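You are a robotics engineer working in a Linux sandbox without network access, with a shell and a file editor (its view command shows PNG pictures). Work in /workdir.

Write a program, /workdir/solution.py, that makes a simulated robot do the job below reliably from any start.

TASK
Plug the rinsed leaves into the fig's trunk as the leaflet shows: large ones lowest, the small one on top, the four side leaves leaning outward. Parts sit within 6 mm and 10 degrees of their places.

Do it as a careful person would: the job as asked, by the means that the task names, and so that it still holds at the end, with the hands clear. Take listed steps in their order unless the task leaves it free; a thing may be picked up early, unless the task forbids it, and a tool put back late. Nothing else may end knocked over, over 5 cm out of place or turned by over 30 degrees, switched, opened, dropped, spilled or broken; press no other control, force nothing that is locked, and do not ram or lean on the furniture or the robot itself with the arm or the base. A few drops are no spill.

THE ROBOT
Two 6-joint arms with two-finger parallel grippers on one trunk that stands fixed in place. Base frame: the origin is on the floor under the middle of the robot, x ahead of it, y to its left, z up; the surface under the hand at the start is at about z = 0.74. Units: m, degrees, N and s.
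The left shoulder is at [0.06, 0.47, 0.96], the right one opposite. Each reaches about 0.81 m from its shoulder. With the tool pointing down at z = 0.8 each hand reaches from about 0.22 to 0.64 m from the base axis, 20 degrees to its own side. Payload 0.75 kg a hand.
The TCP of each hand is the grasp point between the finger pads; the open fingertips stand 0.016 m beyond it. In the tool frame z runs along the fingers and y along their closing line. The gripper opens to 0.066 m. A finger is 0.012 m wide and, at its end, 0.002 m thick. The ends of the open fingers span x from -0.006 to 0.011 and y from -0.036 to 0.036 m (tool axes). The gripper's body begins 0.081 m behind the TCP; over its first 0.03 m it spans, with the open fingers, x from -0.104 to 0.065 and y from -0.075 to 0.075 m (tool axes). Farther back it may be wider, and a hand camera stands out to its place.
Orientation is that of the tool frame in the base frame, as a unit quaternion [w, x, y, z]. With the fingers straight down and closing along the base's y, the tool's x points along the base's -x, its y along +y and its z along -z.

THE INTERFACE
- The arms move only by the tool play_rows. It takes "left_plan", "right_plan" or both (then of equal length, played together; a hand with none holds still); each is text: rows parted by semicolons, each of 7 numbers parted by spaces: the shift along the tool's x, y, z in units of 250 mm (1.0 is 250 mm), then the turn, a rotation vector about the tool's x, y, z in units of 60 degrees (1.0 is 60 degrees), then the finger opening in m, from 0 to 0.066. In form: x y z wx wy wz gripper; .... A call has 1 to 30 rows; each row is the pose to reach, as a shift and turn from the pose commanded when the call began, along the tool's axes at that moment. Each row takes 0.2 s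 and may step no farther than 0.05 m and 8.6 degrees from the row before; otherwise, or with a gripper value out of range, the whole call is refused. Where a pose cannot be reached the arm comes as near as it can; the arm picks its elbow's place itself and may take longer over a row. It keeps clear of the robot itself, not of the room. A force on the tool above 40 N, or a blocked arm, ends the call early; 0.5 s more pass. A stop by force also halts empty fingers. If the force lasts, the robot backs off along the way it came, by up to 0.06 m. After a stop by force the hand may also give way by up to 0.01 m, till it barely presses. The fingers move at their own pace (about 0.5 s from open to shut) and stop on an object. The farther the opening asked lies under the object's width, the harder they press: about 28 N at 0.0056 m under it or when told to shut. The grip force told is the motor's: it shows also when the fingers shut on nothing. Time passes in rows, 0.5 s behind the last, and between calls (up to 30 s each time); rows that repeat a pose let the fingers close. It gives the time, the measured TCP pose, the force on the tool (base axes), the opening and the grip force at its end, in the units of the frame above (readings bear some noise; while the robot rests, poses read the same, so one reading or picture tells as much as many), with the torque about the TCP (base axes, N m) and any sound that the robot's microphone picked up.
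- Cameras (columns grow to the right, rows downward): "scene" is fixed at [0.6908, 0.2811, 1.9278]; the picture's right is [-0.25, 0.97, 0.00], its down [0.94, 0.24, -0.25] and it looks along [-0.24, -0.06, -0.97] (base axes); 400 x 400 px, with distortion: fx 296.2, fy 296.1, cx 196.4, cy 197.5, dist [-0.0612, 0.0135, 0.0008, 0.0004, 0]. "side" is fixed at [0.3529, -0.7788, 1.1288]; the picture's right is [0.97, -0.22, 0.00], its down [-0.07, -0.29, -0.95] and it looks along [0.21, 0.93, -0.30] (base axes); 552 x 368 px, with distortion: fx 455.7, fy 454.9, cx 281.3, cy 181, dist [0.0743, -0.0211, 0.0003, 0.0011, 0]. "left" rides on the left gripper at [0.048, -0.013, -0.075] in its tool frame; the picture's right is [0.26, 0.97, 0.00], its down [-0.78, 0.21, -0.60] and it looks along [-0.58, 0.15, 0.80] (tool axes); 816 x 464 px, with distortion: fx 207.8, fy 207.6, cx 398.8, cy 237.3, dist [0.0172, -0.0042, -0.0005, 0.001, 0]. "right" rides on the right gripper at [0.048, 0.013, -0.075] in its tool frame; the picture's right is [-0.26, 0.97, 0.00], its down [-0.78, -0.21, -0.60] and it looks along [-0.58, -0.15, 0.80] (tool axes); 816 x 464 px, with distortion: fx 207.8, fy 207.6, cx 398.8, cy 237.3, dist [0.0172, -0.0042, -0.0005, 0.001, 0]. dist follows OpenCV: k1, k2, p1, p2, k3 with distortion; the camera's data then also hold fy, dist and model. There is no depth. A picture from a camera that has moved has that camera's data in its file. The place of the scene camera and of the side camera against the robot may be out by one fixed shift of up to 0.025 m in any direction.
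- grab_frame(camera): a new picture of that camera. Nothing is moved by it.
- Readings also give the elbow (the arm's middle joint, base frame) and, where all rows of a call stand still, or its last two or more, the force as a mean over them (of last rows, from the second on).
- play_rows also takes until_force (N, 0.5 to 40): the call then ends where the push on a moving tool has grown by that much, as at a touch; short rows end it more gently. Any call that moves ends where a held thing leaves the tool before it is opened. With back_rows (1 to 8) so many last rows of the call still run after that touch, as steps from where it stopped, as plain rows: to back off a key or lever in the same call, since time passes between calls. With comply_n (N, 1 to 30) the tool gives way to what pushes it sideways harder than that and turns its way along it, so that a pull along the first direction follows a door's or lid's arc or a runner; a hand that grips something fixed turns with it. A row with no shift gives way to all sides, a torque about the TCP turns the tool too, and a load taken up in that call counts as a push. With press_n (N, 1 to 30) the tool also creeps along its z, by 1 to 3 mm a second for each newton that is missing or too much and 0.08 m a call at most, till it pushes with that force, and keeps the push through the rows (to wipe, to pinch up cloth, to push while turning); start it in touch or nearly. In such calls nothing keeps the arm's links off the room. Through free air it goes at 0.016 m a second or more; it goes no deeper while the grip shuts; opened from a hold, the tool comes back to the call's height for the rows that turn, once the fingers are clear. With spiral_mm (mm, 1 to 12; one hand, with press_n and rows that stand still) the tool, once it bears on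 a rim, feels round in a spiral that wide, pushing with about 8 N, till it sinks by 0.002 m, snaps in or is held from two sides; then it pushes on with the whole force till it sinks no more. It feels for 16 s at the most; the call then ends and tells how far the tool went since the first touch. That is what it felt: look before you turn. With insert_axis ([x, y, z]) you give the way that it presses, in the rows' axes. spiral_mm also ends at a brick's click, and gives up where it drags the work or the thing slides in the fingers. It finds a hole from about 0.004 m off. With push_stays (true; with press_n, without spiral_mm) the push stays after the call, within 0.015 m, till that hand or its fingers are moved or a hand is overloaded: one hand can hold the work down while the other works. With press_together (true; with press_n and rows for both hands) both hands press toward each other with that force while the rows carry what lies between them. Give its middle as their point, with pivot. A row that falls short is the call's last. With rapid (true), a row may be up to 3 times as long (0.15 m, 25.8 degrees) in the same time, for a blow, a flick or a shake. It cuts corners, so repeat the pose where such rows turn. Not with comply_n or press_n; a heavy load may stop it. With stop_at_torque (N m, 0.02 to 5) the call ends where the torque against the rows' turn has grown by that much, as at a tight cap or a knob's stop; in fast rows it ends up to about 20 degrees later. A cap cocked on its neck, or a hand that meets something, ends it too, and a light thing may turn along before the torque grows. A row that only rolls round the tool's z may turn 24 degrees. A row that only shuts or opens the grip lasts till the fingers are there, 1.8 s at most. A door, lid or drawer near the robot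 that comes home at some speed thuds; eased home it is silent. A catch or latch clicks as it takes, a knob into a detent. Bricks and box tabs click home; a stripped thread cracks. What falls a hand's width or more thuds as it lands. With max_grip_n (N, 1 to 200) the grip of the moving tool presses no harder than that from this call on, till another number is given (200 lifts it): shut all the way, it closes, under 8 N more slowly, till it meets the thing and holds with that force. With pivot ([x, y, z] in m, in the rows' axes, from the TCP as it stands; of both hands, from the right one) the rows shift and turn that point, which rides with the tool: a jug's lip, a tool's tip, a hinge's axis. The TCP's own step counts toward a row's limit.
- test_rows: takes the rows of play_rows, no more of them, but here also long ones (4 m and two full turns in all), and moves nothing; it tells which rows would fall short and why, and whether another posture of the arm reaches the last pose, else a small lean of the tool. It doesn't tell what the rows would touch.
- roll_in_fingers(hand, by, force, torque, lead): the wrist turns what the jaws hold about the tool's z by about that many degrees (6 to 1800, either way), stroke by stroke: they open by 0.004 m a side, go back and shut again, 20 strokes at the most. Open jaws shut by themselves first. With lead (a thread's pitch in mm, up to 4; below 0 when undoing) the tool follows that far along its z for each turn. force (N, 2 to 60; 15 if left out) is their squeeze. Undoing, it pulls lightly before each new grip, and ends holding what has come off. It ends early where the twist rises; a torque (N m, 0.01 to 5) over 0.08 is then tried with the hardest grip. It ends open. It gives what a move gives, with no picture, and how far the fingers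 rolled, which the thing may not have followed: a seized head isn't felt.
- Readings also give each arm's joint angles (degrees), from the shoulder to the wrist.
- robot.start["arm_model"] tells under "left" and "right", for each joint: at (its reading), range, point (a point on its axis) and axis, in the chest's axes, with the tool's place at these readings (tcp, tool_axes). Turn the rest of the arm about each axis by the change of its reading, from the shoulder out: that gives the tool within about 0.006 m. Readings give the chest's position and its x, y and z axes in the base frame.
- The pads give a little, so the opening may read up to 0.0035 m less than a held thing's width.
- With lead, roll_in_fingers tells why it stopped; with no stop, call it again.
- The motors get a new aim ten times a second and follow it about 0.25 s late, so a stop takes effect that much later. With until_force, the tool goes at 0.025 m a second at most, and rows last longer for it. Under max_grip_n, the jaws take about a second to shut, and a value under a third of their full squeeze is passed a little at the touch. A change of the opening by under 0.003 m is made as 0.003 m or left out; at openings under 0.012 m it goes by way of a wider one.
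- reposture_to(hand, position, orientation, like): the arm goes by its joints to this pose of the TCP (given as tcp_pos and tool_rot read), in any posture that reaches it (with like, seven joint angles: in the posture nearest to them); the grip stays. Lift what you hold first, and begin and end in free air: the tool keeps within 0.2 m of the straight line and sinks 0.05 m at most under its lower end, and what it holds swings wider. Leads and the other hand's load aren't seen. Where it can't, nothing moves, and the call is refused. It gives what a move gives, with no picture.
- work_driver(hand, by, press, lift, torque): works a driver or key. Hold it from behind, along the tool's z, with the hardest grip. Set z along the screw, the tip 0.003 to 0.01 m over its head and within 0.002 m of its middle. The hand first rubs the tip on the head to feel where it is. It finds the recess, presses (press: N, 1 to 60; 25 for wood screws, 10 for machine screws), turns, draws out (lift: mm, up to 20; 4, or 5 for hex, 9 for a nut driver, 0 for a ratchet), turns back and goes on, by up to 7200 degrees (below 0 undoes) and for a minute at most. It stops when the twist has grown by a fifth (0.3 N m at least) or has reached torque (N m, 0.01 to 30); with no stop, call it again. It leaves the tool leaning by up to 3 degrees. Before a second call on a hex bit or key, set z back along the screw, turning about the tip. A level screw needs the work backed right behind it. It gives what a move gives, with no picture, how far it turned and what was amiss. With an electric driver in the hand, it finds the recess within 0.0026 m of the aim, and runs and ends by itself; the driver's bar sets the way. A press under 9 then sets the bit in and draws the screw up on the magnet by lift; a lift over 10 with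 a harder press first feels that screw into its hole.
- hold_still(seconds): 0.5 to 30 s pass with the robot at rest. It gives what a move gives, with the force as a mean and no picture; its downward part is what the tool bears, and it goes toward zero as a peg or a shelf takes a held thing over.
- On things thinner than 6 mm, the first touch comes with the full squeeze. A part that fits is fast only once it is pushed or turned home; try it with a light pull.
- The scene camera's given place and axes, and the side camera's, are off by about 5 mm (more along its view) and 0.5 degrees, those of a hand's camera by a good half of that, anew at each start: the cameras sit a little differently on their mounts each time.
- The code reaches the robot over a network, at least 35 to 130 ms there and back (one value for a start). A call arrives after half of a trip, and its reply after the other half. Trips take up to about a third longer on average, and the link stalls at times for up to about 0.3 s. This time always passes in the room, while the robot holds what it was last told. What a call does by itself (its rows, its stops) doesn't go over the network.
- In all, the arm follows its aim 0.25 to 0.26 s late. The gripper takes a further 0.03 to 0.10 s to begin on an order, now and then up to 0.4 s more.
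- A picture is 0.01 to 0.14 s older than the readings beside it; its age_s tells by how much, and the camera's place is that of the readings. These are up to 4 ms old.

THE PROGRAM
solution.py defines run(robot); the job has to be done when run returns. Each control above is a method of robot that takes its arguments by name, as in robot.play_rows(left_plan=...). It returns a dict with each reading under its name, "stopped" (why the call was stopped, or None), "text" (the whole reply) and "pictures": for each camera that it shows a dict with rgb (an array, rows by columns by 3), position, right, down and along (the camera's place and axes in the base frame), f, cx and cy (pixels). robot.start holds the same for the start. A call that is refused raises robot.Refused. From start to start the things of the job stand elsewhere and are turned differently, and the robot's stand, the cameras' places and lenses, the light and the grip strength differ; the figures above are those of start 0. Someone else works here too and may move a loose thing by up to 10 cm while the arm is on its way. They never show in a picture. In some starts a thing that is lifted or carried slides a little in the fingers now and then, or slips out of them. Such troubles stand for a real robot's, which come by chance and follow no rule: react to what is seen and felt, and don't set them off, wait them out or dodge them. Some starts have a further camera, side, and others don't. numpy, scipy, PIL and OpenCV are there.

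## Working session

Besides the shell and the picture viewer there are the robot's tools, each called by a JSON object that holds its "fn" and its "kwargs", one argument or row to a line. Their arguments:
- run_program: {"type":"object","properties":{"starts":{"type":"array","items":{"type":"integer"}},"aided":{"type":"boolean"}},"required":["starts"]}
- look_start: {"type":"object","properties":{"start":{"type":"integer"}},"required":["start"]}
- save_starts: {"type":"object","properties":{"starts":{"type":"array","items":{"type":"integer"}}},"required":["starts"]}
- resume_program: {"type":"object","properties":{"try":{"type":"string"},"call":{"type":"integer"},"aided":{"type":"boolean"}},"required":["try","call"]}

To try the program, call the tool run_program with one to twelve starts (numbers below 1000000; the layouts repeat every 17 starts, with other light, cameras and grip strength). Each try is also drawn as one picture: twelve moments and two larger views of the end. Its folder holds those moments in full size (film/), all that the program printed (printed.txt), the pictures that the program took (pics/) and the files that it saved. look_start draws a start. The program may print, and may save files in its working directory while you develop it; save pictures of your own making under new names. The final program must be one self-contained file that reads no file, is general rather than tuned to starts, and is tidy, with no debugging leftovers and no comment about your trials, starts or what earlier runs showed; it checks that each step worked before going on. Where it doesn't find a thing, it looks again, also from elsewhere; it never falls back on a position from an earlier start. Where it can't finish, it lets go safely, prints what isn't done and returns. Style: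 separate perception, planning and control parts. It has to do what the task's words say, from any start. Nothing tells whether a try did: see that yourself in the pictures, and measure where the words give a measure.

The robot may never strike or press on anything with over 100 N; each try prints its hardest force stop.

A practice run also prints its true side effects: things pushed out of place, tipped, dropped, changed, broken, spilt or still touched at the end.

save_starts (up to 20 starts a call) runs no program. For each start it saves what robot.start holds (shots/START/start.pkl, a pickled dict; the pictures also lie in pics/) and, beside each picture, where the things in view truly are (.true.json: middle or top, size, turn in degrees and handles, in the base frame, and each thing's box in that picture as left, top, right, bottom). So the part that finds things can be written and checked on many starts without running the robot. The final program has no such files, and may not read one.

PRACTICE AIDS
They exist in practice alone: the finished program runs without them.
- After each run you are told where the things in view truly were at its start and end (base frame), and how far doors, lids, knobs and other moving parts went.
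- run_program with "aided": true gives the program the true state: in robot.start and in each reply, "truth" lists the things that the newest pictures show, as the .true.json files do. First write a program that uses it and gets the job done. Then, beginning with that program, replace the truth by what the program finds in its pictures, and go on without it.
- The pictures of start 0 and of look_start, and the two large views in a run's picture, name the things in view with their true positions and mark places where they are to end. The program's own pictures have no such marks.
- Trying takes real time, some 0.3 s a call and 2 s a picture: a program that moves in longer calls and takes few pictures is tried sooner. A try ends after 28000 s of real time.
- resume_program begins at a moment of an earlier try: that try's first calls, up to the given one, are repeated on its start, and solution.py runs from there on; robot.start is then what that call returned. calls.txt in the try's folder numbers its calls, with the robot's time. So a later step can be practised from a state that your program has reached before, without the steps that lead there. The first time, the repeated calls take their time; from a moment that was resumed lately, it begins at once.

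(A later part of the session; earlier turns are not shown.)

```bash
cd /workdir && grep -n -B22 -A22 "Trying again" runs/052_start180/trace.txt | cut -c1-170; grep -h "skim \[" runs/052_start*/trace.txt
```

```text
883-    grip l 0.016 -> 0.0156
884-    glide l [ 0.8 -1.4 -3.9  0.5] F [10. -8. -0.]
885-    glide l [ 0.1 -1.  -2.5  0.3] F [10. -7. -0.]
886-   #261 l sees pot: True n270 s0.84 m0 [-0.1  0.2 -0.7  0.   0.   0.2]
887-   #261 l sees small leaf : True n54 s0.83 m2 [ 0.4  0.2  0.1 -0.9  2.6 -0.9]
888-   #262 r sees pot: True n251 s0.88 m0 [-0.8  0.9 -0.4  0.1  0.1 -0.1]
889-   #262 r sees small leaf : True n76 s0.94 m0 [-0.  -0.  -0.4 -0.1 -0.2  0.3]
890-[c548 t746 r1315 cpu134] survey 
891-   #263 s sees pot: True n294 s0.76 m3 [ 1.   0.3  0.2 -0.   0.  -0.6]
892-   #263 s sees long block: True n90 s0.80 m1 [ 0.2 -0.1  0.2 -0.  -0.   0.1]
893-   #263 s sees short block: True n50 s0.90 m0 [ 0.1 -0.  -0.1 -0.  -0.   0. ]
894-[c549 t746 r1316 cpu134] put_pot_back 
895-[c549 t746 r1316 cpu135] push_pot right
896- [c549 t746 r1316 cpu135] rest left
897- [c550 t751 r1319 cpu135] travel right
898-   #264 r sees pot: True n259 s0.77 m2 [-5.7 -0.3  2.3  0.2  1.8 -0.3]
899-    glide r [1.6 1.4 1.  0.6] F [-1. -2.  2.]
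900-   #265 r sees pot: True n297 s0.75 m1 [-0.2 -0.4 -1.4 -0.1  0.2  0.2]
901-    glide r [-0.2  0.4 -0.6  0.2] F [-3. -7.  4.]
902-    glide r [-10.   10.1  -1.5   1.2] F [-11.  -7.   3.]
903-    glide r [-0.7 -2.  -5.1  0.3] F [ 3.  6. -4.]
904-   #266 r sees pot: False n240 s0.49 m2 [ 4.6  4.4  0.6  0.2 -0.  -7.3]
905:Trying again: the pot is not where it was expected.
906-[c561 t783 r1344 cpu138] recover 
907- [c561 t783 r1344 cpu138] withdraw left
908- [c561 t783 r1344 cpu138] rest left
909- [c562 t784 r1345 cpu138] withdraw right
910- [c562 t784 r1345 cpu138] rest right
911- [c565 t795 r1352 cpu139] withdraw left
912- [c565 t795 r1352 cpu139] rest left
913- [c566 t795 r1352 cpu139] withdraw right
914- [c566 t795 r1352 cpu139] rest right
915-[c567 t796 r1353 cpu139] survey 
916-   #267 s sees pot: True n388 s0.76 m1 [-0.3  1.9 -0.2  0.   0.1 -7.7]
917-   #267 s sees long block: True n90 s1.00 m2 [ 0.2 -0.1  0.3  0.  -0.  -0. ]
918-   #267 s sees short block: True n62 s0.94 m0 [ 0.  -0.  -0.1 -0.  -0.   0. ]
919- [c568 t796 r1354 cpu139] rest left
920- [c568 t796 r1354 cpu139] rest right
921-   #268 s sees large leaf : True n65 s0.79 m3 [ 0.2  0.6  0.2 -0.2  0.2  0.9]
922-   #268 s sees large leaf : True n67 s0.81 m1 [-0.1 -0.2 -0.4  1.1  1.6 -1.2]
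923-   #268 s sees medium leaf: True n55 s0.90 m0 [-0.1  0.   0.1 -0.1  0.1 -0. ]
924-   #268 s sees medium leaf: True n61 s0.91 m1 [-0.  -0.2 -0.1  0.2 -0.  -0.4]
925-   #268 s sees small leaf : True n81 s0.84 m1 [-0.2 -0.   0.2 -0.3 -0.6  0.4]
926-[c569 t796 r1355 cpu139] inspect 
927-[c569 t796 r1355 cpu139] leave 
    skim [[0, 0, 1, 1, 1, 2, 2, 2, 2, 3, 2], [24, 26, 28, 30, 30, 30, 30, 30, 30, 29, -12]] [-2.3 -0.3  2.   2.6]
    skim [[0, 1, 4, 6, 2, 2, 2, 2, 1, 2, 0], [14, 16, 14, 9, 9, 9, 9, 9, 10, 10, -7]] [-1.  -3.5  0.3  1.2]
    skim [[0, 0, 0, -1, -1, -1, -1, -1, -1, -1, -2], [23, 26, 29, 32, 32, 32, 32, 32, 32, 32, -10]] [ 6.2  9.2 -1.7  3.1]
    skim [[0, 0, 1, 1, 1, 1, 7, 3, 2, 3, 1], [12, 15, 17, 18, 20, 21, 16, 13, 13, 12, -9]] [-0.9 -3.7  1.1  1.5]
    skim [[0, 1, 1, 1, 1, 1, 2, 2, 3, 3, 2], [24, 26, 28, 29, 30, 29, 29, 29, 28, 27, -13]] [-0.3 -2.8  2.3  2.7]
    skim [[1, 1, 1, 1, 1, 1, 1, 1, 1, 1, 1], [11, 14, 15, 17, 19, 21, 23, 25, 27, 28, -12]] [1.7 5.8 0.7 2.9]
    skim [[0, 0, 1, 0, 0, 0, 0, 0, 0, 2, 0], [23, 26, 28, 30, 30, 30, 31, 31, 30, 29, -11]] [ 0.6 -1.3 -0.   3.2]
    skim [[0, 0, 0, 0, 0, 0, 0, 0, 0, 5, -1], [24, 27, 29, 31, 31, 31, 31, 31, 31, 26, -10]] [-2.8  4.3 -0.7  3. ]
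    skim [[0, 1, 2, 2, 9, 2, 2, 3, 2, 2, 2], [15, 18, 19, 19, 11, 10, 10, 10, 10, 10, -10]] [-0.5  2.2  1.9  0.9]
    skim [[0, 1, 1, 1, 1, 2, 2, 3, 3, 3, 3], [24, 26, 28, 29, 30, 30, 29, 29, 28, 26, -13]] [ 1.3 -0.4  3.   2.6]
    skim [[0, 1, 1, 1, 2, 3, 3, 3, 4, 9, 4], [23, 26, 27, 28, 29, 28, 27, 26, 24, 16, -14]] [-3.6  0.9  3.5  1.8]
    skim [[0, 1, 1, 2, 3, 8, 2, 2, 3, 3, 3], [14, 16, 17, 18, 17, 11, 9, 9, 9, 9, -9]] [-0.  -0.2  2.6  0.9]
    skim [[0, 1, 1, 1, 1, 1, 1, 1, 1, 7, 1], [25, 27, 29, 31, 32, 32, 31, 31, 31, 25, -9]] [-1.3 -0.   0.7  2.3]
    skim [[0, 1, 3, 6, 1, 3, 1, 2, 2, 2, 1], [13, 15, 14, 10, 9, 9, 10, 10, 10, 10, -7]] [-2.1 -3.2  1.2  1.6]
    skim [[0, -1, -1, -2, -2, -3, -4, -4, -5, -5, -5], [24, 28, 32, 34, 34, 35, 36, 36, 37, 37, 10]] [ 0.9 -0.3 -4.6  4.2]
    skim [[0, 1, 7, 2, 1, 4, 4, 4, 4, 4, 4], [13, 15, 10, 8, 9, 7, 6, 6, 6, 5, -12]] [-3.6  4.5  3.6  0.8]
    skim [[0, 1, 1, 1, 1, 2, 3, 3, 2, 3, 2], [24, 26, 27, 29, 29, 30, 28, 27, 26, 25, -11]] [-1.7 -2.3  1.6  2.8]
    skim [[0, 0, 0, -1, -1, -1, 1, 4, 3, 2, -2], [24, 27, 30, 32, 32, 32, 30, 28, 26, 25, -8]] [-1.2 -3.7 -1.5  3.6]
    skim [[1, 1, 1, 1, 1, 2, 16, 16, 16, 16, 15], [24, 26, 28, 29, 31, 30, 15, 6, 6, 6, -26]] [ 6.8 -7.3 15.5  0.9]
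    skim [[0, 1, 2, 2, 3, 2, 2, 2, 2, 2, 2], [12, 14, 14, 14, 12, 12, 11, 11, 10, 10, -9]] [-1.4  2.   1.6  1.6]
```

View /workdir/runs/052_start184/film.png

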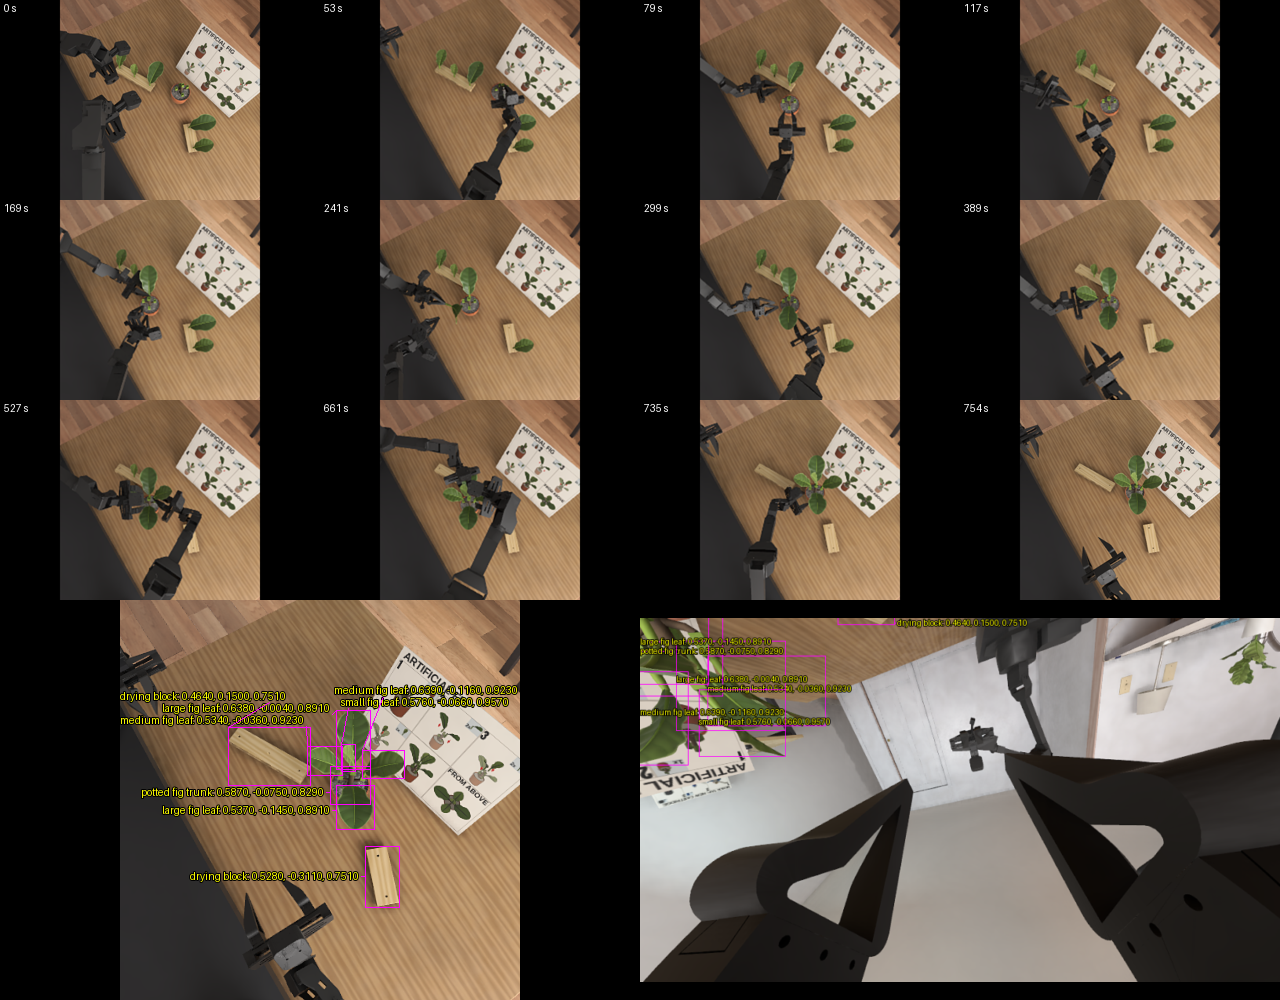

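```bash
cd /workdir && ./build.sh final && wc -l solution.py && awk 'length>120' solution.py; grep -n -i -E "open\(|pickle|truth|trial|debug|start [0-9]|TODO|earlier run" solution.py; grep -n "print(" solution.py; python3 -m pyflakes solution.py 2>/dev/null; cat src/c_vision.py; cp solution.py tmp/final_053.py
```

```text
1987 solution.py
1971:                print(f"Trying again: {trouble}.")
1981:        print(f"Giving up: {trouble}.")
1985:            print(f"Not done: the {leaf.name} is not plugged in.")
1987:            print("Not done: the pot is not back at its place.")


# ==================================================================== perception: fitting a shape to a picture

class Picture:
    """A camera's picture, with the edges in it sorted by their direction and by the colour on their inner side."""

    TURNS = 12

    def __init__(self, data):
        self.image = data["rgb"].astype(np.float32)
        self.size = np.array(self.image.shape[1::-1])
        self.focal, self.centre = np.array([data["f"], data.get("fy", data["f"])]), np.array([data["cx"], data["cy"]])
        self.distortion = data.get("dist", np.zeros(5))
        u, _, v = np.linalg.svd(np.c_[data["right"], data["down"], data["along"]])
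        self.pose = pose(data["position"], u @ v)
        self.maps = {}

    def pixels(self, points):
        depth = np.maximum(points[..., 2], MM)
        x, y = points[..., 0] / depth, points[..., 1] / depth
        r = np.minimum(x * x + y * y, 5.5)
        k1, k2, p1, p2, k3 = self.distortion
        gain = 1 + r * (k1 + r * (k2 + r * k3))
        return np.stack([x * gain + 2 * p1 * x * y + p2 * (r + 2 * x * x),
                         y * gain + 2 * p2 * x * y + p1 * (r + 2 * y * y)], -1) * self.focal + self.centre

    def colours(self, pixels):
        pixels = pixels.astype(np.float32)
        return cv2.remap(self.image, pixels[..., 0], pixels[..., 1], cv2.INTER_LINEAR, borderMode=cv2.BORDER_REPLICATE)

    @staticmethod
    def greenness(colour):
        red, green, blue = np.moveaxis(colour, -1, 0)
        return (green - red + 0.25 * (green - blue)) / (green + red + 20)

    @staticmethod
    def foliage(colours):
        """Which of the colours are those of leaves, whatever the camera's cast; most of the others are the table's."""
        _, green, blue = colours.T
        greenness, vivid = Picture.greenness(colours), green - blue > 0.06 * (green + blue + 20)
        return vivid & (greenness > np.percentile(np.r_[greenness[vivid], 0], 40) + 0.085)

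    @staticmethod
    def likeness(tone, inner, outer):
        """How well the colours on both sides of an edge suit the outline of a part with this tone, from 0 to 1."""
        if tone in (SHOOT, BLADE):
            green = Picture.greenness(inner)
            lead = green - Picture.greenness(outer)
            plain = np.minimum(green - 0.01, lead + 0.03 if tone == BLADE else 1)
            value = np.maximum(plain, np.minimum(green + 0.035, lead - 0.015)) / 0.06
        elif tone == BLACK:
            value = np.minimum((outer - inner).mean(-1) / 6, (140 - inner.mean(-1)) / 50)
        elif tone == CLAY:
            red, beside = ((c[..., 0] - c[..., 1]) / (c[..., 0] + c[..., 1] + 10) for c in (inner, outer))
            value = np.maximum(red - 0.14, np.minimum(red - 0.1, red - beside + 0.02)) / 0.08
        else:
            value = (inner[..., 0] - inner[..., 2]) / (inner[..., 0] + inner[..., 2] + 10) / 0.08
        return np.clip(value, 0, 1)

    def contours(self):
        """The edge pixels, the directions of their normals, and the colours behind and before them."""
        smooth = cv2.GaussianBlur(self.image, (0, 0), 0.7)
        red, green, blue = np.moveaxis(np.log(smooth + 25), -1, 0)
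        layers = np.stack([(red + green + blue) / 3, 1.8 * (red - green), (red + green) / 2 - blue], -1)
        dx, dy = (cv2.Sobel(layers, cv2.CV_32F, *order) for order in ((1, 0), (0, 1)))
        strongest = np.argmax(dx * dx + dy * dy, -1)[..., None]
        dx, dy = (np.take_along_axis(d, strongest, -1)[..., 0] for d in (dx, dy))
        rows, columns = np.nonzero(cv2.Canny(np.int16(1000 * dx), np.int16(1000 * dy), 200, 350, L2gradient=True))
        normals = unit(np.c_[dx[rows, columns], dy[rows, columns]])
        pixels, normals = np.tile(np.c_[columns, rows], (2, 1)), np.r_[normals, -normals]
        inner, outer = (smooth[tuple(np.clip(np.rint(pixels + side * normals), 0, self.size - 1).astype(int).T[::-1])]
                        for side in (-1.8, 1.8))
        return pixels, bearing(normals.T), inner, outer

    def distances(self, tone):
        """For each direction, a map of the distance to the next such edge of a part with this tone."""
        if tone not in self.maps:
            pixels, angles, inner, outer = self.contours
            suited = self.likeness(tone, inner, outer) > 0.5
            layers = np.ones((self.TURNS, *self.size[::-1]), np.uint8)
            for turn, layer in enumerate(layers):
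                chosen = suited & (np.abs(wrap(angles - turn * 2 * np.pi / self.TURNS)) < 27 * DEG)
                layer[pixels[chosen, 1], pixels[chosen, 0]] = 0
                layer[:] = 2 * np.minimum(cv2.distanceTransform(layer, cv2.DIST_L2, 3), 127)
            layers[:, [0, -1]] = layers[:, :, [0, -1]] = 255
            self.maps[tone] = layers
        return self.maps[tone]

    def misses(self, pixels, normals, tones):
        """For sets of outline pixels, the distance from each one to the next edge that suits it."""
        column, row = np.moveaxis(np.clip(np.rint(pixels), 0, self.size - 1).astype(int), -1, 0)
        turn = np.rint(bearing(normals.T) * self.TURNS / (2 * np.pi)).astype(int) % self.TURNS
        result = np.zeros(row.shape)
        for tone in set(tones):
            chosen = tones == tone
            result[..., chosen] = self.distances(tone)[turn[chosen], row[..., chosen], column[..., chosen]] / 2
        return result

    def snap(self, pixels, normals, tones, reach):
        """Seeks an edge along each normal. Returns how far out it lies, and how sure it is from 0 to 1."""
        steps = np.arange(-reach - 2.5, reach + 2.6, 0.5)
        line, tangents = pixels[:, None] + normals[:, None] * steps[:, None], normals[:, None, ::-1] * [1, -1]
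        profile = sum(self.colours(line + tangents * side) for side in (-1.2, 0, 1.2)) / 3
        change, inner, outer, steps = profile[:, 5:-3] - profile[:, 3:-5], profile[:, :-8], profile[:, 8:], steps[4:-4]
        height = np.sqrt(change.mean(-1) ** 2 + 4 * change.var(-1))
        strength = height / ((inner + outer).mean(-1) / 2 + 25)
        for tone in set(tones):
            strength[tones == tone] *= self.likeness(tone, inner[tones == tone], outer[tones == tone])
        before, peak, after = height[:, :-2], height[:, 1:-1], height[:, 2:]
        strength = strength[:, 1:-1] * (peak >= before) * (peak > after)
        offsets = steps[1:-1] + 0.25 * (before - after) / np.minimum(before - 2 * peak + after, -1e-6)
        best = np.arange(len(pixels)), np.argmax(strength / (strength + 0.12) / (1 + (steps[1:-1] / reach) ** 2), 1)
        return np.clip(offsets[best], -reach, reach), strength[best] ** 2 / (strength[best] ** 2 + 0.04 ** 2)


class Outline:
    """The samples of a shape's outline that a camera should see; T and the other shapes are in the camera's frame."""

    # For each tone: how far the model may be off, and how much a sample counts in the search.
    SLACK = np.array([0, 0.2, 1.2, 0.35, 0.8, 0.5, 0.7]) * MM
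    WEIGHT = np.array([0, 1.5, 1, 1, 0.7, 0.5, 0.3])

    def __init__(self, picture, T, shape, others=None, most=300):
        eye = inv(T)[:3, 3]
        points, stretch, one, two = np.moveaxis(shape.edges, 1, 0)
        tones, rays = shape.tones[shape.owners], unit(points - eye)
        facing = np.array([np.sum(rays * one, 1), np.sum(rays * two, 1)])
        crease = (facing.max(0) < -0.15) & (np.sum(one * two, 1) < 0.3) & np.isin(tones, (SHOOT, WOOD))
        seen = apply(T, points)
        pixels = picture.pixels(seen)
        inside = np.all((pixels > 3) & (pixels < picture.size - 4), 1) & (seen[:, 2] > 15 * MM)
        kept = np.flatnonzero(((facing.prod(0) < 0) | crease) & inside & (tones != UNSEEN))
        spans = length(picture.pixels(apply(T, points[kept] + stretch[kept])) - pixels[kept])
        kept = kept[np.diff(np.floor(np.cumsum(np.r_[0, spans]) / 2.5)) > 0]

        outward = unit(np.cross(rays[kept], stretch[kept]))
        outward *= np.sign(np.sum(outward * (one + two)[kept], 1))[:, None]
        ranges = length(points[kept] - eye)
        beside = points[kept] + outward * (ranges * 1.5 / picture.focal[0])[:, None]
        hits = shape.hits(eye, beside)
        hits[np.arange(len(kept)), shape.owners[kept]] = np.inf
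        behind = shape.tones
        if others:
            hits, behind = np.c_[hits, others.hits(np.zeros(3), apply(T, beside))], np.r_[behind, others.tones]
        free = ~np.any((hits < ranges[:, None] + MM) | (np.isfinite(hits) & (behind == tones[kept, None])), 1)
        self.count = free.sum()
        chosen = np.flatnonzero(free)[np.linspace(0, self.count - 1, min(most, self.count)).astype(int)]
        self.picture, self.points, self.tones = picture, points[kept[chosen]], tones[kept[chosen]]
        self.tangents, self.outward = unit(stretch[kept[chosen]]), outward[chosen]
        self.slack = np.hypot(0.35, self.SLACK[self.tones] * picture.focal[0] / ranges[chosen])
        self.weights = self.WEIGHT[self.tones] / max(self.WEIGHT[self.tones].sum(), 1)

    def project(self, T):
        """The samples' pixels, their outward normals, and how the pixels move with a step of the shape."""
        pixels = self.picture.pixels(apply(T, self.points))
        shifted = [self.picture.pixels(apply(T, self.points + 1e-5 * axis)) for axis in np.eye(3)]
        slopes = np.stack(shifted - pixels, -1) / 1e-5
        normals = unit(np.einsum("nij,nj->ni", slopes, self.tangents))[:, ::-1] * [1, -1]
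        normals *= np.sign(np.einsum("ni,nij,nj->n", normals, slopes, self.outward))[:, None]
        return pixels, normals, np.concatenate([slopes, np.cross(self.points[:, None], slopes)], -1)

    def scores(self, seen, normals, scale):
        """How well sets of the samples, in the camera's frame, lie on edges; scale is the tolerance in pixels."""
        misses = self.picture.misses(self.picture.pixels(seen), normals, self.tones)
        return 1 / (1 + (misses / scale) ** 2) @ self.weights

    def search(self, T, covariance):
        """The likeliest step from T, found by a population of guesses that is narrowed down."""
        _, normals, slopes = self.project(T)
        root = np.linalg.cholesky(covariance)
        _, spread, axes = np.linalg.svd(slopes.reshape(-1, 6) @ root / np.sqrt(len(slopes)), full_matrices=False)
        guesses = np.r_[np.zeros((1, 6)), RANDOM.normal(size=(1500, 6))]
        for scale in np.geomspace(np.clip(spread[0] / 2, 3, 12), 2, 5):
            steps = guesses @ axes @ root.T
            turns = T[:3, :3] @ Rotation.from_rotvec(steps[:, 3:]).as_matrix()
            seen = self.points @ turns.transpose(0, 2, 1) + apply(T, steps[:, :3])[:, None]
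            scores = self.scores(seen, normals, scale) - np.sum(guesses ** 2, 1) / 200
            elite = guesses[np.argsort(-scores)[:24]]
            sizes = np.minimum(0.6 * scale / spread, 0.7) * RANDOM.uniform(0.2, 1, (480, 1))
            guesses = np.r_[elite, np.repeat(elite, 20, 0) + RANDOM.normal(size=(480, 6)) * sizes]
        return steps[np.argmax(scores)]

    def refine(self, T, covariance, step):
        """Draws the outline onto the edges. Returns the step from T, its covariance and the share that fits."""
        prior = np.linalg.inv(covariance)
        for reach in (4, 3, 3, 2, 2, 2):
            pixels, normals, slopes = self.project(T @ nudge(step))
            offsets, sure = self.picture.snap(pixels, normals, self.tones, reach)
            slopes, slack = np.einsum("ni,nij->nj", normals, slopes), np.maximum(self.slack, (reach - 1.5) / 2)
            weights = sure / (slack ** 2 * (1 + (offsets / (1.5 * slack)) ** 2) ** 2) / 4
            information = prior + slopes.T @ (slopes * weights[:, None])
            step = step + np.linalg.solve(information, slopes.T @ (weights * offsets) - prior @ step)
        return step, np.linalg.inv(information), self.weights @ ((sure > 0.4) & (np.abs(offsets) < 0.6 + self.slack))
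```

{"fn": "run_program", "kwargs": {
  "starts": [186,187,188,189,191,192,193,194,195,196,197,207]
}}

```text
start 186: the program ran to its end; ended at 926 s after 574 calls; force stops 0; side effects: none; picture: runs/053_start186/film.png
truly, at the start (base frame, m): potted fig trunk middle [0.597, -0.082, 0.829], turned -116.0 degrees; medium fig leaf middle [0.489, 0.326, 0.8], turned -25.0 degrees; small fig leaf middle [0.423, 0.241, 0.801], turned -25.0 degrees; large fig leaf middle [0.419, 0.127, 0.795], turned -25.0 degrees; large fig leaf middle [0.543, -0.305, 0.795], turned 32.0 degrees; medium fig leaf middle [0.582, -0.405, 0.8], turned 32.0 degrees; drying block middle [0.41, 0.247, 0.751], turned -115.0 degrees
truly, at the end (base frame, m): potted fig trunk middle [0.575, -0.085, 0.829], turned -124.0 degrees; medium fig leaf middle [0.52, -0.05, 0.923], turned 146.0 degrees; small fig leaf middle [0.562, -0.079, 0.957], turned 146.0 degrees; large fig leaf middle [0.623, -0.013, 0.891], turned 56.0 degrees; large fig leaf middle [0.526, -0.156, 0.891], turned -124.0 degrees; medium fig leaf middle [0.631, -0.12, 0.923], turned -34.0 degrees; drying block middle [0.411, 0.248, 0.751], turned -116.0 degrees

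start 187: the program ran to its end; ended at 827 s after 564 calls; force stops 0; side effects: none; picture: runs/053_start187/film.png
truly, at the start (base frame, m): potted fig trunk middle [0.593, -0.051, 0.829], turned -85.0 degrees; medium fig leaf middle [0.523, 0.287, 0.8], turned 10.0 degrees; small fig leaf middle [0.518, 0.18, 0.801], turned 10.0 degrees; large fig leaf middle [0.579, 0.084, 0.795], turned 10.0 degrees; large fig leaf middle [0.521, -0.212, 0.795], turned 1.0 degrees; medium fig leaf middle [0.501, -0.318, 0.8], turned 1.0 degrees; drying block middle [0.463, -0.266, 0.751], turned -89.0 degrees
truly, at the end (base frame, m): potted fig trunk middle [0.589, -0.057, 0.829], turned -85.0 degrees; medium fig leaf middle [0.655, -0.052, 0.923], turned 5.0 degrees; small fig leaf middle [0.604, -0.057, 0.957], turned 5.0 degrees; large fig leaf middle [0.581, 0.029, 0.891], turned 95.0 degrees; large fig leaf middle [0.598, -0.143, 0.891], turned -85.0 degrees; medium fig leaf middle [0.524, -0.062, 0.923], turned -175.0 degrees; drying block middle [0.463, -0.265, 0.751], turned -89.0 degrees; drying block middle [0.503, 0.179, 0.751], turned -80.0 degrees
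Trying again: the large leaf of the short block has slid in the fingers.

start 188: the program ran to its end; ended at 756 s after 511 calls; force stops 0; side effects: none; picture: runs/053_start188/film.png
truly, at the start (base frame, m): potted fig trunk middle [0.585, -0.07, 0.829], turned -76.0 degrees; medium fig leaf middle [0.498, 0.267, 0.8], turned 18.0 degrees; small fig leaf middle [0.508, 0.16, 0.801], turned 18.0 degrees; large fig leaf middle [0.582, 0.073, 0.795], turned 18.0 degrees; large fig leaf middle [0.479, -0.225, 0.795], turned 20.0 degrees; medium fig leaf middle [0.494, -0.331, 0.8], turned 20.0 degrees; drying block middle [0.442, -0.294, 0.751], turned -70.0 degrees
truly, at the end (base frame, m): potted fig trunk middle [0.581, -0.075, 0.829], turned -75.0 degrees; medium fig leaf middle [0.645, -0.058, 0.923], turned 15.0 degrees; small fig leaf middle [0.596, -0.072, 0.957], turned 15.0 degrees; large fig leaf middle [0.558, 0.008, 0.891], turned 105.0 degrees; large fig leaf middle [0.605, -0.158, 0.891], turned -75.0 degrees; medium fig leaf middle [0.518, -0.092, 0.923], turned -165.0 degrees; drying block middle [0.442, -0.294, 0.751], turned -70.0 degrees; drying block middle [0.496, 0.155, 0.751], turned -72.0 degrees
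Trying again: the long block is not where it was expected.

start 189: the program ran to its end; ended at 762 s after 542 calls; force stops 0; side effects: none; picture: runs/053_start189/film.png
truly, at the start (base frame, m): potted fig trunk middle [0.595, -0.037, 0.829], turned -77.0 degrees; medium fig leaf middle [0.443, 0.304, 0.8], turned 9.0 degrees; small fig leaf middle [0.437, 0.197, 0.801], turned 9.0 degrees; large fig leaf middle [0.498, 0.1, 0.795], turned 9.0 degrees; large fig leaf middle [0.482, -0.195, 0.795], turned 19.0 degrees; medium fig leaf middle [0.496, -0.301, 0.8], turned 19.0 degrees; drying block middle [0.444, -0.264, 0.751], turned -71.0 degrees; drying block middle [0.423, 0.194, 0.751], turned -81.0 degrees
truly, at the end (base frame, m): potted fig trunk middle [0.593, -0.042, 0.829], turned -76.0 degrees; medium fig leaf middle [0.656, -0.027, 0.923], turned 15.0 degrees; small fig leaf middle [0.607, -0.039, 0.957], turned 14.0 degrees; large fig leaf middle [0.569, 0.041, 0.891], turned 104.0 degrees; large fig leaf middle [0.615, -0.125, 0.891], turned -76.0 degrees; medium fig leaf middle [0.529, -0.057, 0.924], turned -165.0 degrees; drying block middle [0.444, -0.263, 0.751], turned -71.0 degrees; drying block middle [0.423, 0.195, 0.751], turned -81.0 degrees

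start 191: the program ran to its end; ended at 853 s after 586 calls; force stops 0; side effects: none; picture: runs/053_start191/film.png
truly, at the start (base frame, m): potted fig trunk middle [0.605, -0.067, 0.829], turned -124.0 degrees; medium fig leaf middle [0.534, 0.294, 0.8], turned -10.0 degrees; small fig leaf middle [0.494, 0.194, 0.801], turned -10.0 degrees; large fig leaf middle [0.52, 0.083, 0.795], turned -10.0 degrees; large fig leaf middle [0.564, -0.269, 0.795], turned -28.0 degrees; medium fig leaf middle [0.496, -0.352, 0.8], turned -28.0 degrees; drying block middle [0.48, 0.196, 0.751], turned -100.0 degrees; drying block middle [0.488, -0.288, 0.751], turned -118.0 degrees
truly, at the end (base frame, m): potted fig trunk middle [0.581, -0.056, 0.829], turned -118.0 degrees; medium fig leaf middle [0.523, -0.026, 0.923], turned 152.0 degrees; small fig leaf middle [0.568, -0.049, 0.957], turned 152.0 degrees; large fig leaf middle [0.62, 0.022, 0.891], turned 62.0 degrees; large fig leaf middle [0.543, -0.133, 0.891], turned -118.0 degrees; medium fig leaf middle [0.639, -0.088, 0.923], turned -28.0 degrees; drying block middle [0.48, 0.196, 0.751], turned -100.0 degrees; drying block middle [0.488, -0.288, 0.751], turned -118.0 degrees

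start 192: the program ran to its end; ended at 856 s after 588 calls; force stops 0; side effects: none; picture: runs/053_start192/film.png
truly, at the start (base frame, m): potted fig trunk middle [0.622, -0.096, 0.829], turned -90.0 degrees; medium fig leaf middle [0.449, 0.302, 0.8], turned 16.0 degrees; small fig leaf middle [0.456, 0.195, 0.801], turned 16.0 degrees; large fig leaf middle [0.527, 0.106, 0.795], turned 16.0 degrees; large fig leaf middle [0.495, -0.252, 0.795], turned -1.0 degrees; medium fig leaf middle [0.472, -0.357, 0.8], turned -1.0 degrees; drying block middle [0.442, 0.191, 0.751], turned -74.0 degrees; drying block middle [0.436, -0.304, 0.751], turned -91.0 degrees
truly, at the end (base frame, m): potted fig trunk middle [0.621, -0.102, 0.829], turned -90.0 degrees; medium fig leaf middle [0.686, -0.104, 0.923], turned 0.0 degrees; small fig leaf middle [0.635, -0.104, 0.957], turned 0.0 degrees; large fig leaf middle [0.619, -0.016, 0.891], turned 90.0 degrees; large fig leaf middle [0.622, -0.189, 0.891], turned -90.0 degrees; medium fig leaf middle [0.555, -0.101, 0.923], turned 180.0 degrees; drying block middle [0.441, 0.193, 0.751], turned -74.0 degrees; drying block middle [0.436, -0.304, 0.751], turned -90.0 degrees

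start 193: the program ran to its end; ended at 758 s after 504 calls; force stops 0; side effects: none; picture: runs/053_start193/film.png
truly, at the start (base frame, m): potted fig trunk middle [0.582, -0.028, 0.829], turned -66.0 degrees; medium fig leaf middle [0.513, 0.351, 0.8], turned 18.0 degrees; small fig leaf middle [0.524, 0.244, 0.801], turned 18.0 degrees; large fig leaf middle [0.598, 0.158, 0.795], turned 18.0 degrees; large fig leaf middle [0.546, -0.189, 0.795], turned -27.0 degrees; medium fig leaf middle [0.479, -0.273, 0.8], turned -27.0 degrees; drying block middle [0.47, -0.209, 0.751], turned -117.0 degrees
truly, at the end (base frame, m): potted fig trunk middle [0.582, -0.032, 0.829], turned -65.0 degrees; medium fig leaf middle [0.642, -0.006, 0.923], turned 25.0 degrees; small fig leaf middle [0.596, -0.028, 0.957], turned 25.0 degrees; large fig leaf middle [0.545, 0.046, 0.891], turned 115.0 degrees; large fig leaf middle [0.619, -0.11, 0.891], turned -65.0 degrees; medium fig leaf middle [0.523, -0.06, 0.923], turned -155.0 degrees; drying block middle [0.468, -0.21, 0.751], turned -116.0 degrees; drying block middle [0.509, 0.241, 0.751], turned -72.0 degrees

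start 194: the program ran to its end; ended at 929 s after 631 calls; force stops 0; side effects: none; picture: runs/053_start194/film.png
truly, at the start (base frame, m): potted fig trunk middle [0.606, -0.098, 0.829], turned -114.0 degrees; medium fig leaf middle [0.519, 0.344, 0.8], turned 21.0 degrees; small fig leaf middle [0.536, 0.238, 0.801], turned 21.0 degrees; large fig leaf middle [0.615, 0.156, 0.795], turned 21.0 degrees; large fig leaf middle [0.58, -0.29, 0.795], turned -31.0 degrees; medium fig leaf middle [0.509, -0.369, 0.8], turned -31.0 degrees; drying block middle [0.504, -0.305, 0.751], turned -121.0 degrees
truly, at the end (base frame, m): potted fig trunk middle [0.579, -0.079, 0.829], turned -121.0 degrees; medium fig leaf middle [0.523, -0.046, 0.923], turned 149.0 degrees; small fig leaf middle [0.566, -0.072, 0.957], turned 149.0 degrees; large fig leaf middle [0.622, -0.005, 0.891], turned 59.0 degrees; large fig leaf middle [0.536, -0.154, 0.891], turned -121.0 degrees; medium fig leaf middle [0.635, -0.114, 0.923], turned -31.0 degrees; drying block middle [0.504, -0.305, 0.751], turned -121.0 degrees; drying block middle [0.521, 0.234, 0.751], turned -69.0 degrees

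start 195: the program ran to its end; ended at 877 s after 587 calls; force stops 0; side effects: none; picture: runs/053_start195/film.png
truly, at the start (base frame, m): potted fig trunk middle [0.62, -0.049, 0.829], turned -123.0 degrees; medium fig leaf middle [0.431, 0.319, 0.8], turned 5.0 degrees; small fig leaf middle [0.417, 0.212, 0.801], turned 5.0 degrees; large fig leaf middle [0.471, 0.112, 0.795], turned 5.0 degrees; large fig leaf middle [0.545, -0.227, 0.795], turned -26.0 degrees; medium fig leaf middle [0.48, -0.312, 0.8], turned -26.0 degrees; drying block middle [0.403, 0.211, 0.751], turned -85.0 degrees; drying block middle [0.47, -0.248, 0.751], turned -116.0 degrees
truly, at the end (base frame, m): potted fig trunk middle [0.619, -0.078, 0.829], turned -120.0 degrees; medium fig leaf middle [0.561, -0.048, 0.923], turned 150.0 degrees; small fig leaf middle [0.606, -0.072, 0.957], turned 150.0 degrees; large fig leaf middle [0.66, -0.002, 0.891], turned 60.0 degrees; large fig leaf middle [0.576, -0.153, 0.891], turned -120.0 degrees; medium fig leaf middle [0.677, -0.109, 0.923], turned -30.0 degrees; drying block middle [0.403, 0.212, 0.751], turned -85.0 degrees; drying block middle [0.468, -0.249, 0.751], turned -116.0 degrees

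start 196: the program ran to its end; ended at 820 s after 542 calls; force stops 0; side effects: none; picture: runs/053_start196/film.png
truly, at the start (base frame, m): potted fig trunk middle [0.604, -0.066, 0.829], turned -108.0 degrees; medium fig leaf middle [0.517, 0.358, 0.8], turned 31.0 degrees; small fig leaf middle [0.551, 0.256, 0.801], turned 31.0 degrees; large fig leaf middle [0.643, 0.188, 0.795], turned 31.0 degrees; large fig leaf middle [0.588, -0.317, 0.795], turned 36.0 degrees; medium fig leaf middle [0.632, -0.414, 0.8], turned 36.0 degrees; drying block middle [0.571, -0.393, 0.751], turned -54.0 degrees
truly, at the end (base frame, m): potted fig trunk middle [0.581, -0.056, 0.829], turned -117.0 degrees; medium fig leaf middle [0.522, -0.027, 0.923], turned 153.0 degrees; small fig leaf middle [0.568, -0.05, 0.957], turned 153.0 degrees; large fig leaf middle [0.618, 0.022, 0.891], turned 63.0 degrees; large fig leaf middle [0.544, -0.135, 0.891], turned -117.0 degrees; medium fig leaf middle [0.639, -0.088, 0.923], turned -27.0 degrees; drying block middle [0.538, 0.249, 0.751], turned -59.0 degrees

start 197: the program ran to its end; ended at 881 s after 574 calls; force stops 0; side effects: none; picture: runs/053_start197/film.png
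truly, at the start (base frame, m): potted fig trunk middle [0.602, -0.083, 0.829], turned -124.0 degrees; medium fig leaf middle [0.493, 0.327, 0.8], turned -14.0 degrees; small fig leaf middle [0.446, 0.23, 0.801], turned -14.0 degrees; large fig leaf middle [0.464, 0.118, 0.795], turned -14.0 degrees; large fig leaf middle [0.538, -0.266, 0.795], turned 7.0 degrees; medium fig leaf middle [0.53, -0.373, 0.8], turned 7.0 degrees; drying block middle [0.486, -0.325, 0.751], turned -83.0 degrees; drying block middle [0.432, 0.234, 0.751], turned -104.0 degrees
truly, at the end (base frame, m): potted fig trunk middle [0.594, -0.091, 0.829], turned -123.0 degrees; medium fig leaf middle [0.538, -0.057, 0.923], turned 147.0 degrees; small fig leaf middle [0.582, -0.084, 0.957], turned 147.0 degrees; large fig leaf middle [0.64, -0.018, 0.891], turned 57.0 degrees; large fig leaf middle [0.547, -0.164, 0.891], turned -123.0 degrees; medium fig leaf middle [0.65, -0.126, 0.923], turned -33.0 degrees; drying block middle [0.431, 0.233, 0.751], turned -104.0 degrees; drying block middle [0.487, -0.325, 0.751], turned -83.0 degrees

start 207: the program ran to its end; ended at 828 s after 567 calls; force stops 0; side effects: none; picture: runs/053_start207/film.png
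truly, at the start (base frame, m): potted fig trunk middle [0.611, -0.035, 0.829], turned -116.0 degrees; medium fig leaf middle [0.594, 0.34, 0.8], turned -31.0 degrees; small fig leaf middle [0.52, 0.262, 0.801], turned -31.0 degrees; large fig leaf middle [0.503, 0.15, 0.795], turned -31.0 degrees; large fig leaf middle [0.571, -0.225, 0.795], turned 24.0 degrees; medium fig leaf middle [0.596, -0.329, 0.8], turned 24.0 degrees; drying block middle [0.508, 0.27, 0.751], turned -121.0 degrees; drying block middle [0.54, -0.297, 0.751], turned -66.0 degrees
truly, at the end (base frame, m): potted fig trunk middle [0.586, -0.044, 0.829], turned -129.0 degrees; medium fig leaf middle [0.534, -0.004, 0.923], turned 141.0 degrees; small fig leaf middle [0.575, -0.035, 0.957], turned 141.0 degrees; large fig leaf middle [0.639, 0.025, 0.891], turned 51.0 degrees; large fig leaf middle [0.532, -0.111, 0.891], turned -129.0 degrees; medium fig leaf middle [0.639, -0.083, 0.923], turned -39.0 degrees; drying block middle [0.508, 0.269, 0.751], turned -121.0 degrees; drying block middle [0.54, -0.297, 0.751], turned -65.0 degrees
```

```bash
cd /workdir && ls runs/053_start188 runs/053_start188/film; cat runs/053_start188/printed.txt; grep -il "stopped" runs/053_start*/calls.txt | head; head -5 runs/053_start188/calls.txt | cut -c1-200; cmp solution.py tmp/final_053.py
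```

```text
runs/053_start188:
calls.txt
film
film.png
pics
printed.txt
solution.py

runs/053_start188/film:
00_0s.png
01_54s.png
02_84s.png
03_123s.png
04_170s.png
05_243s.png
06_307s.png
07_408s.png
08_556s.png
09_694s.png
10_742s.png
11_756s.png
Trying again: the long block is not where it was expected.
1 3.5 s play_rows
2 3.5 s grab_frame
3 5.3 s play_rows
4 5.4 s grab_frame
5 6.9 s play_rows
```

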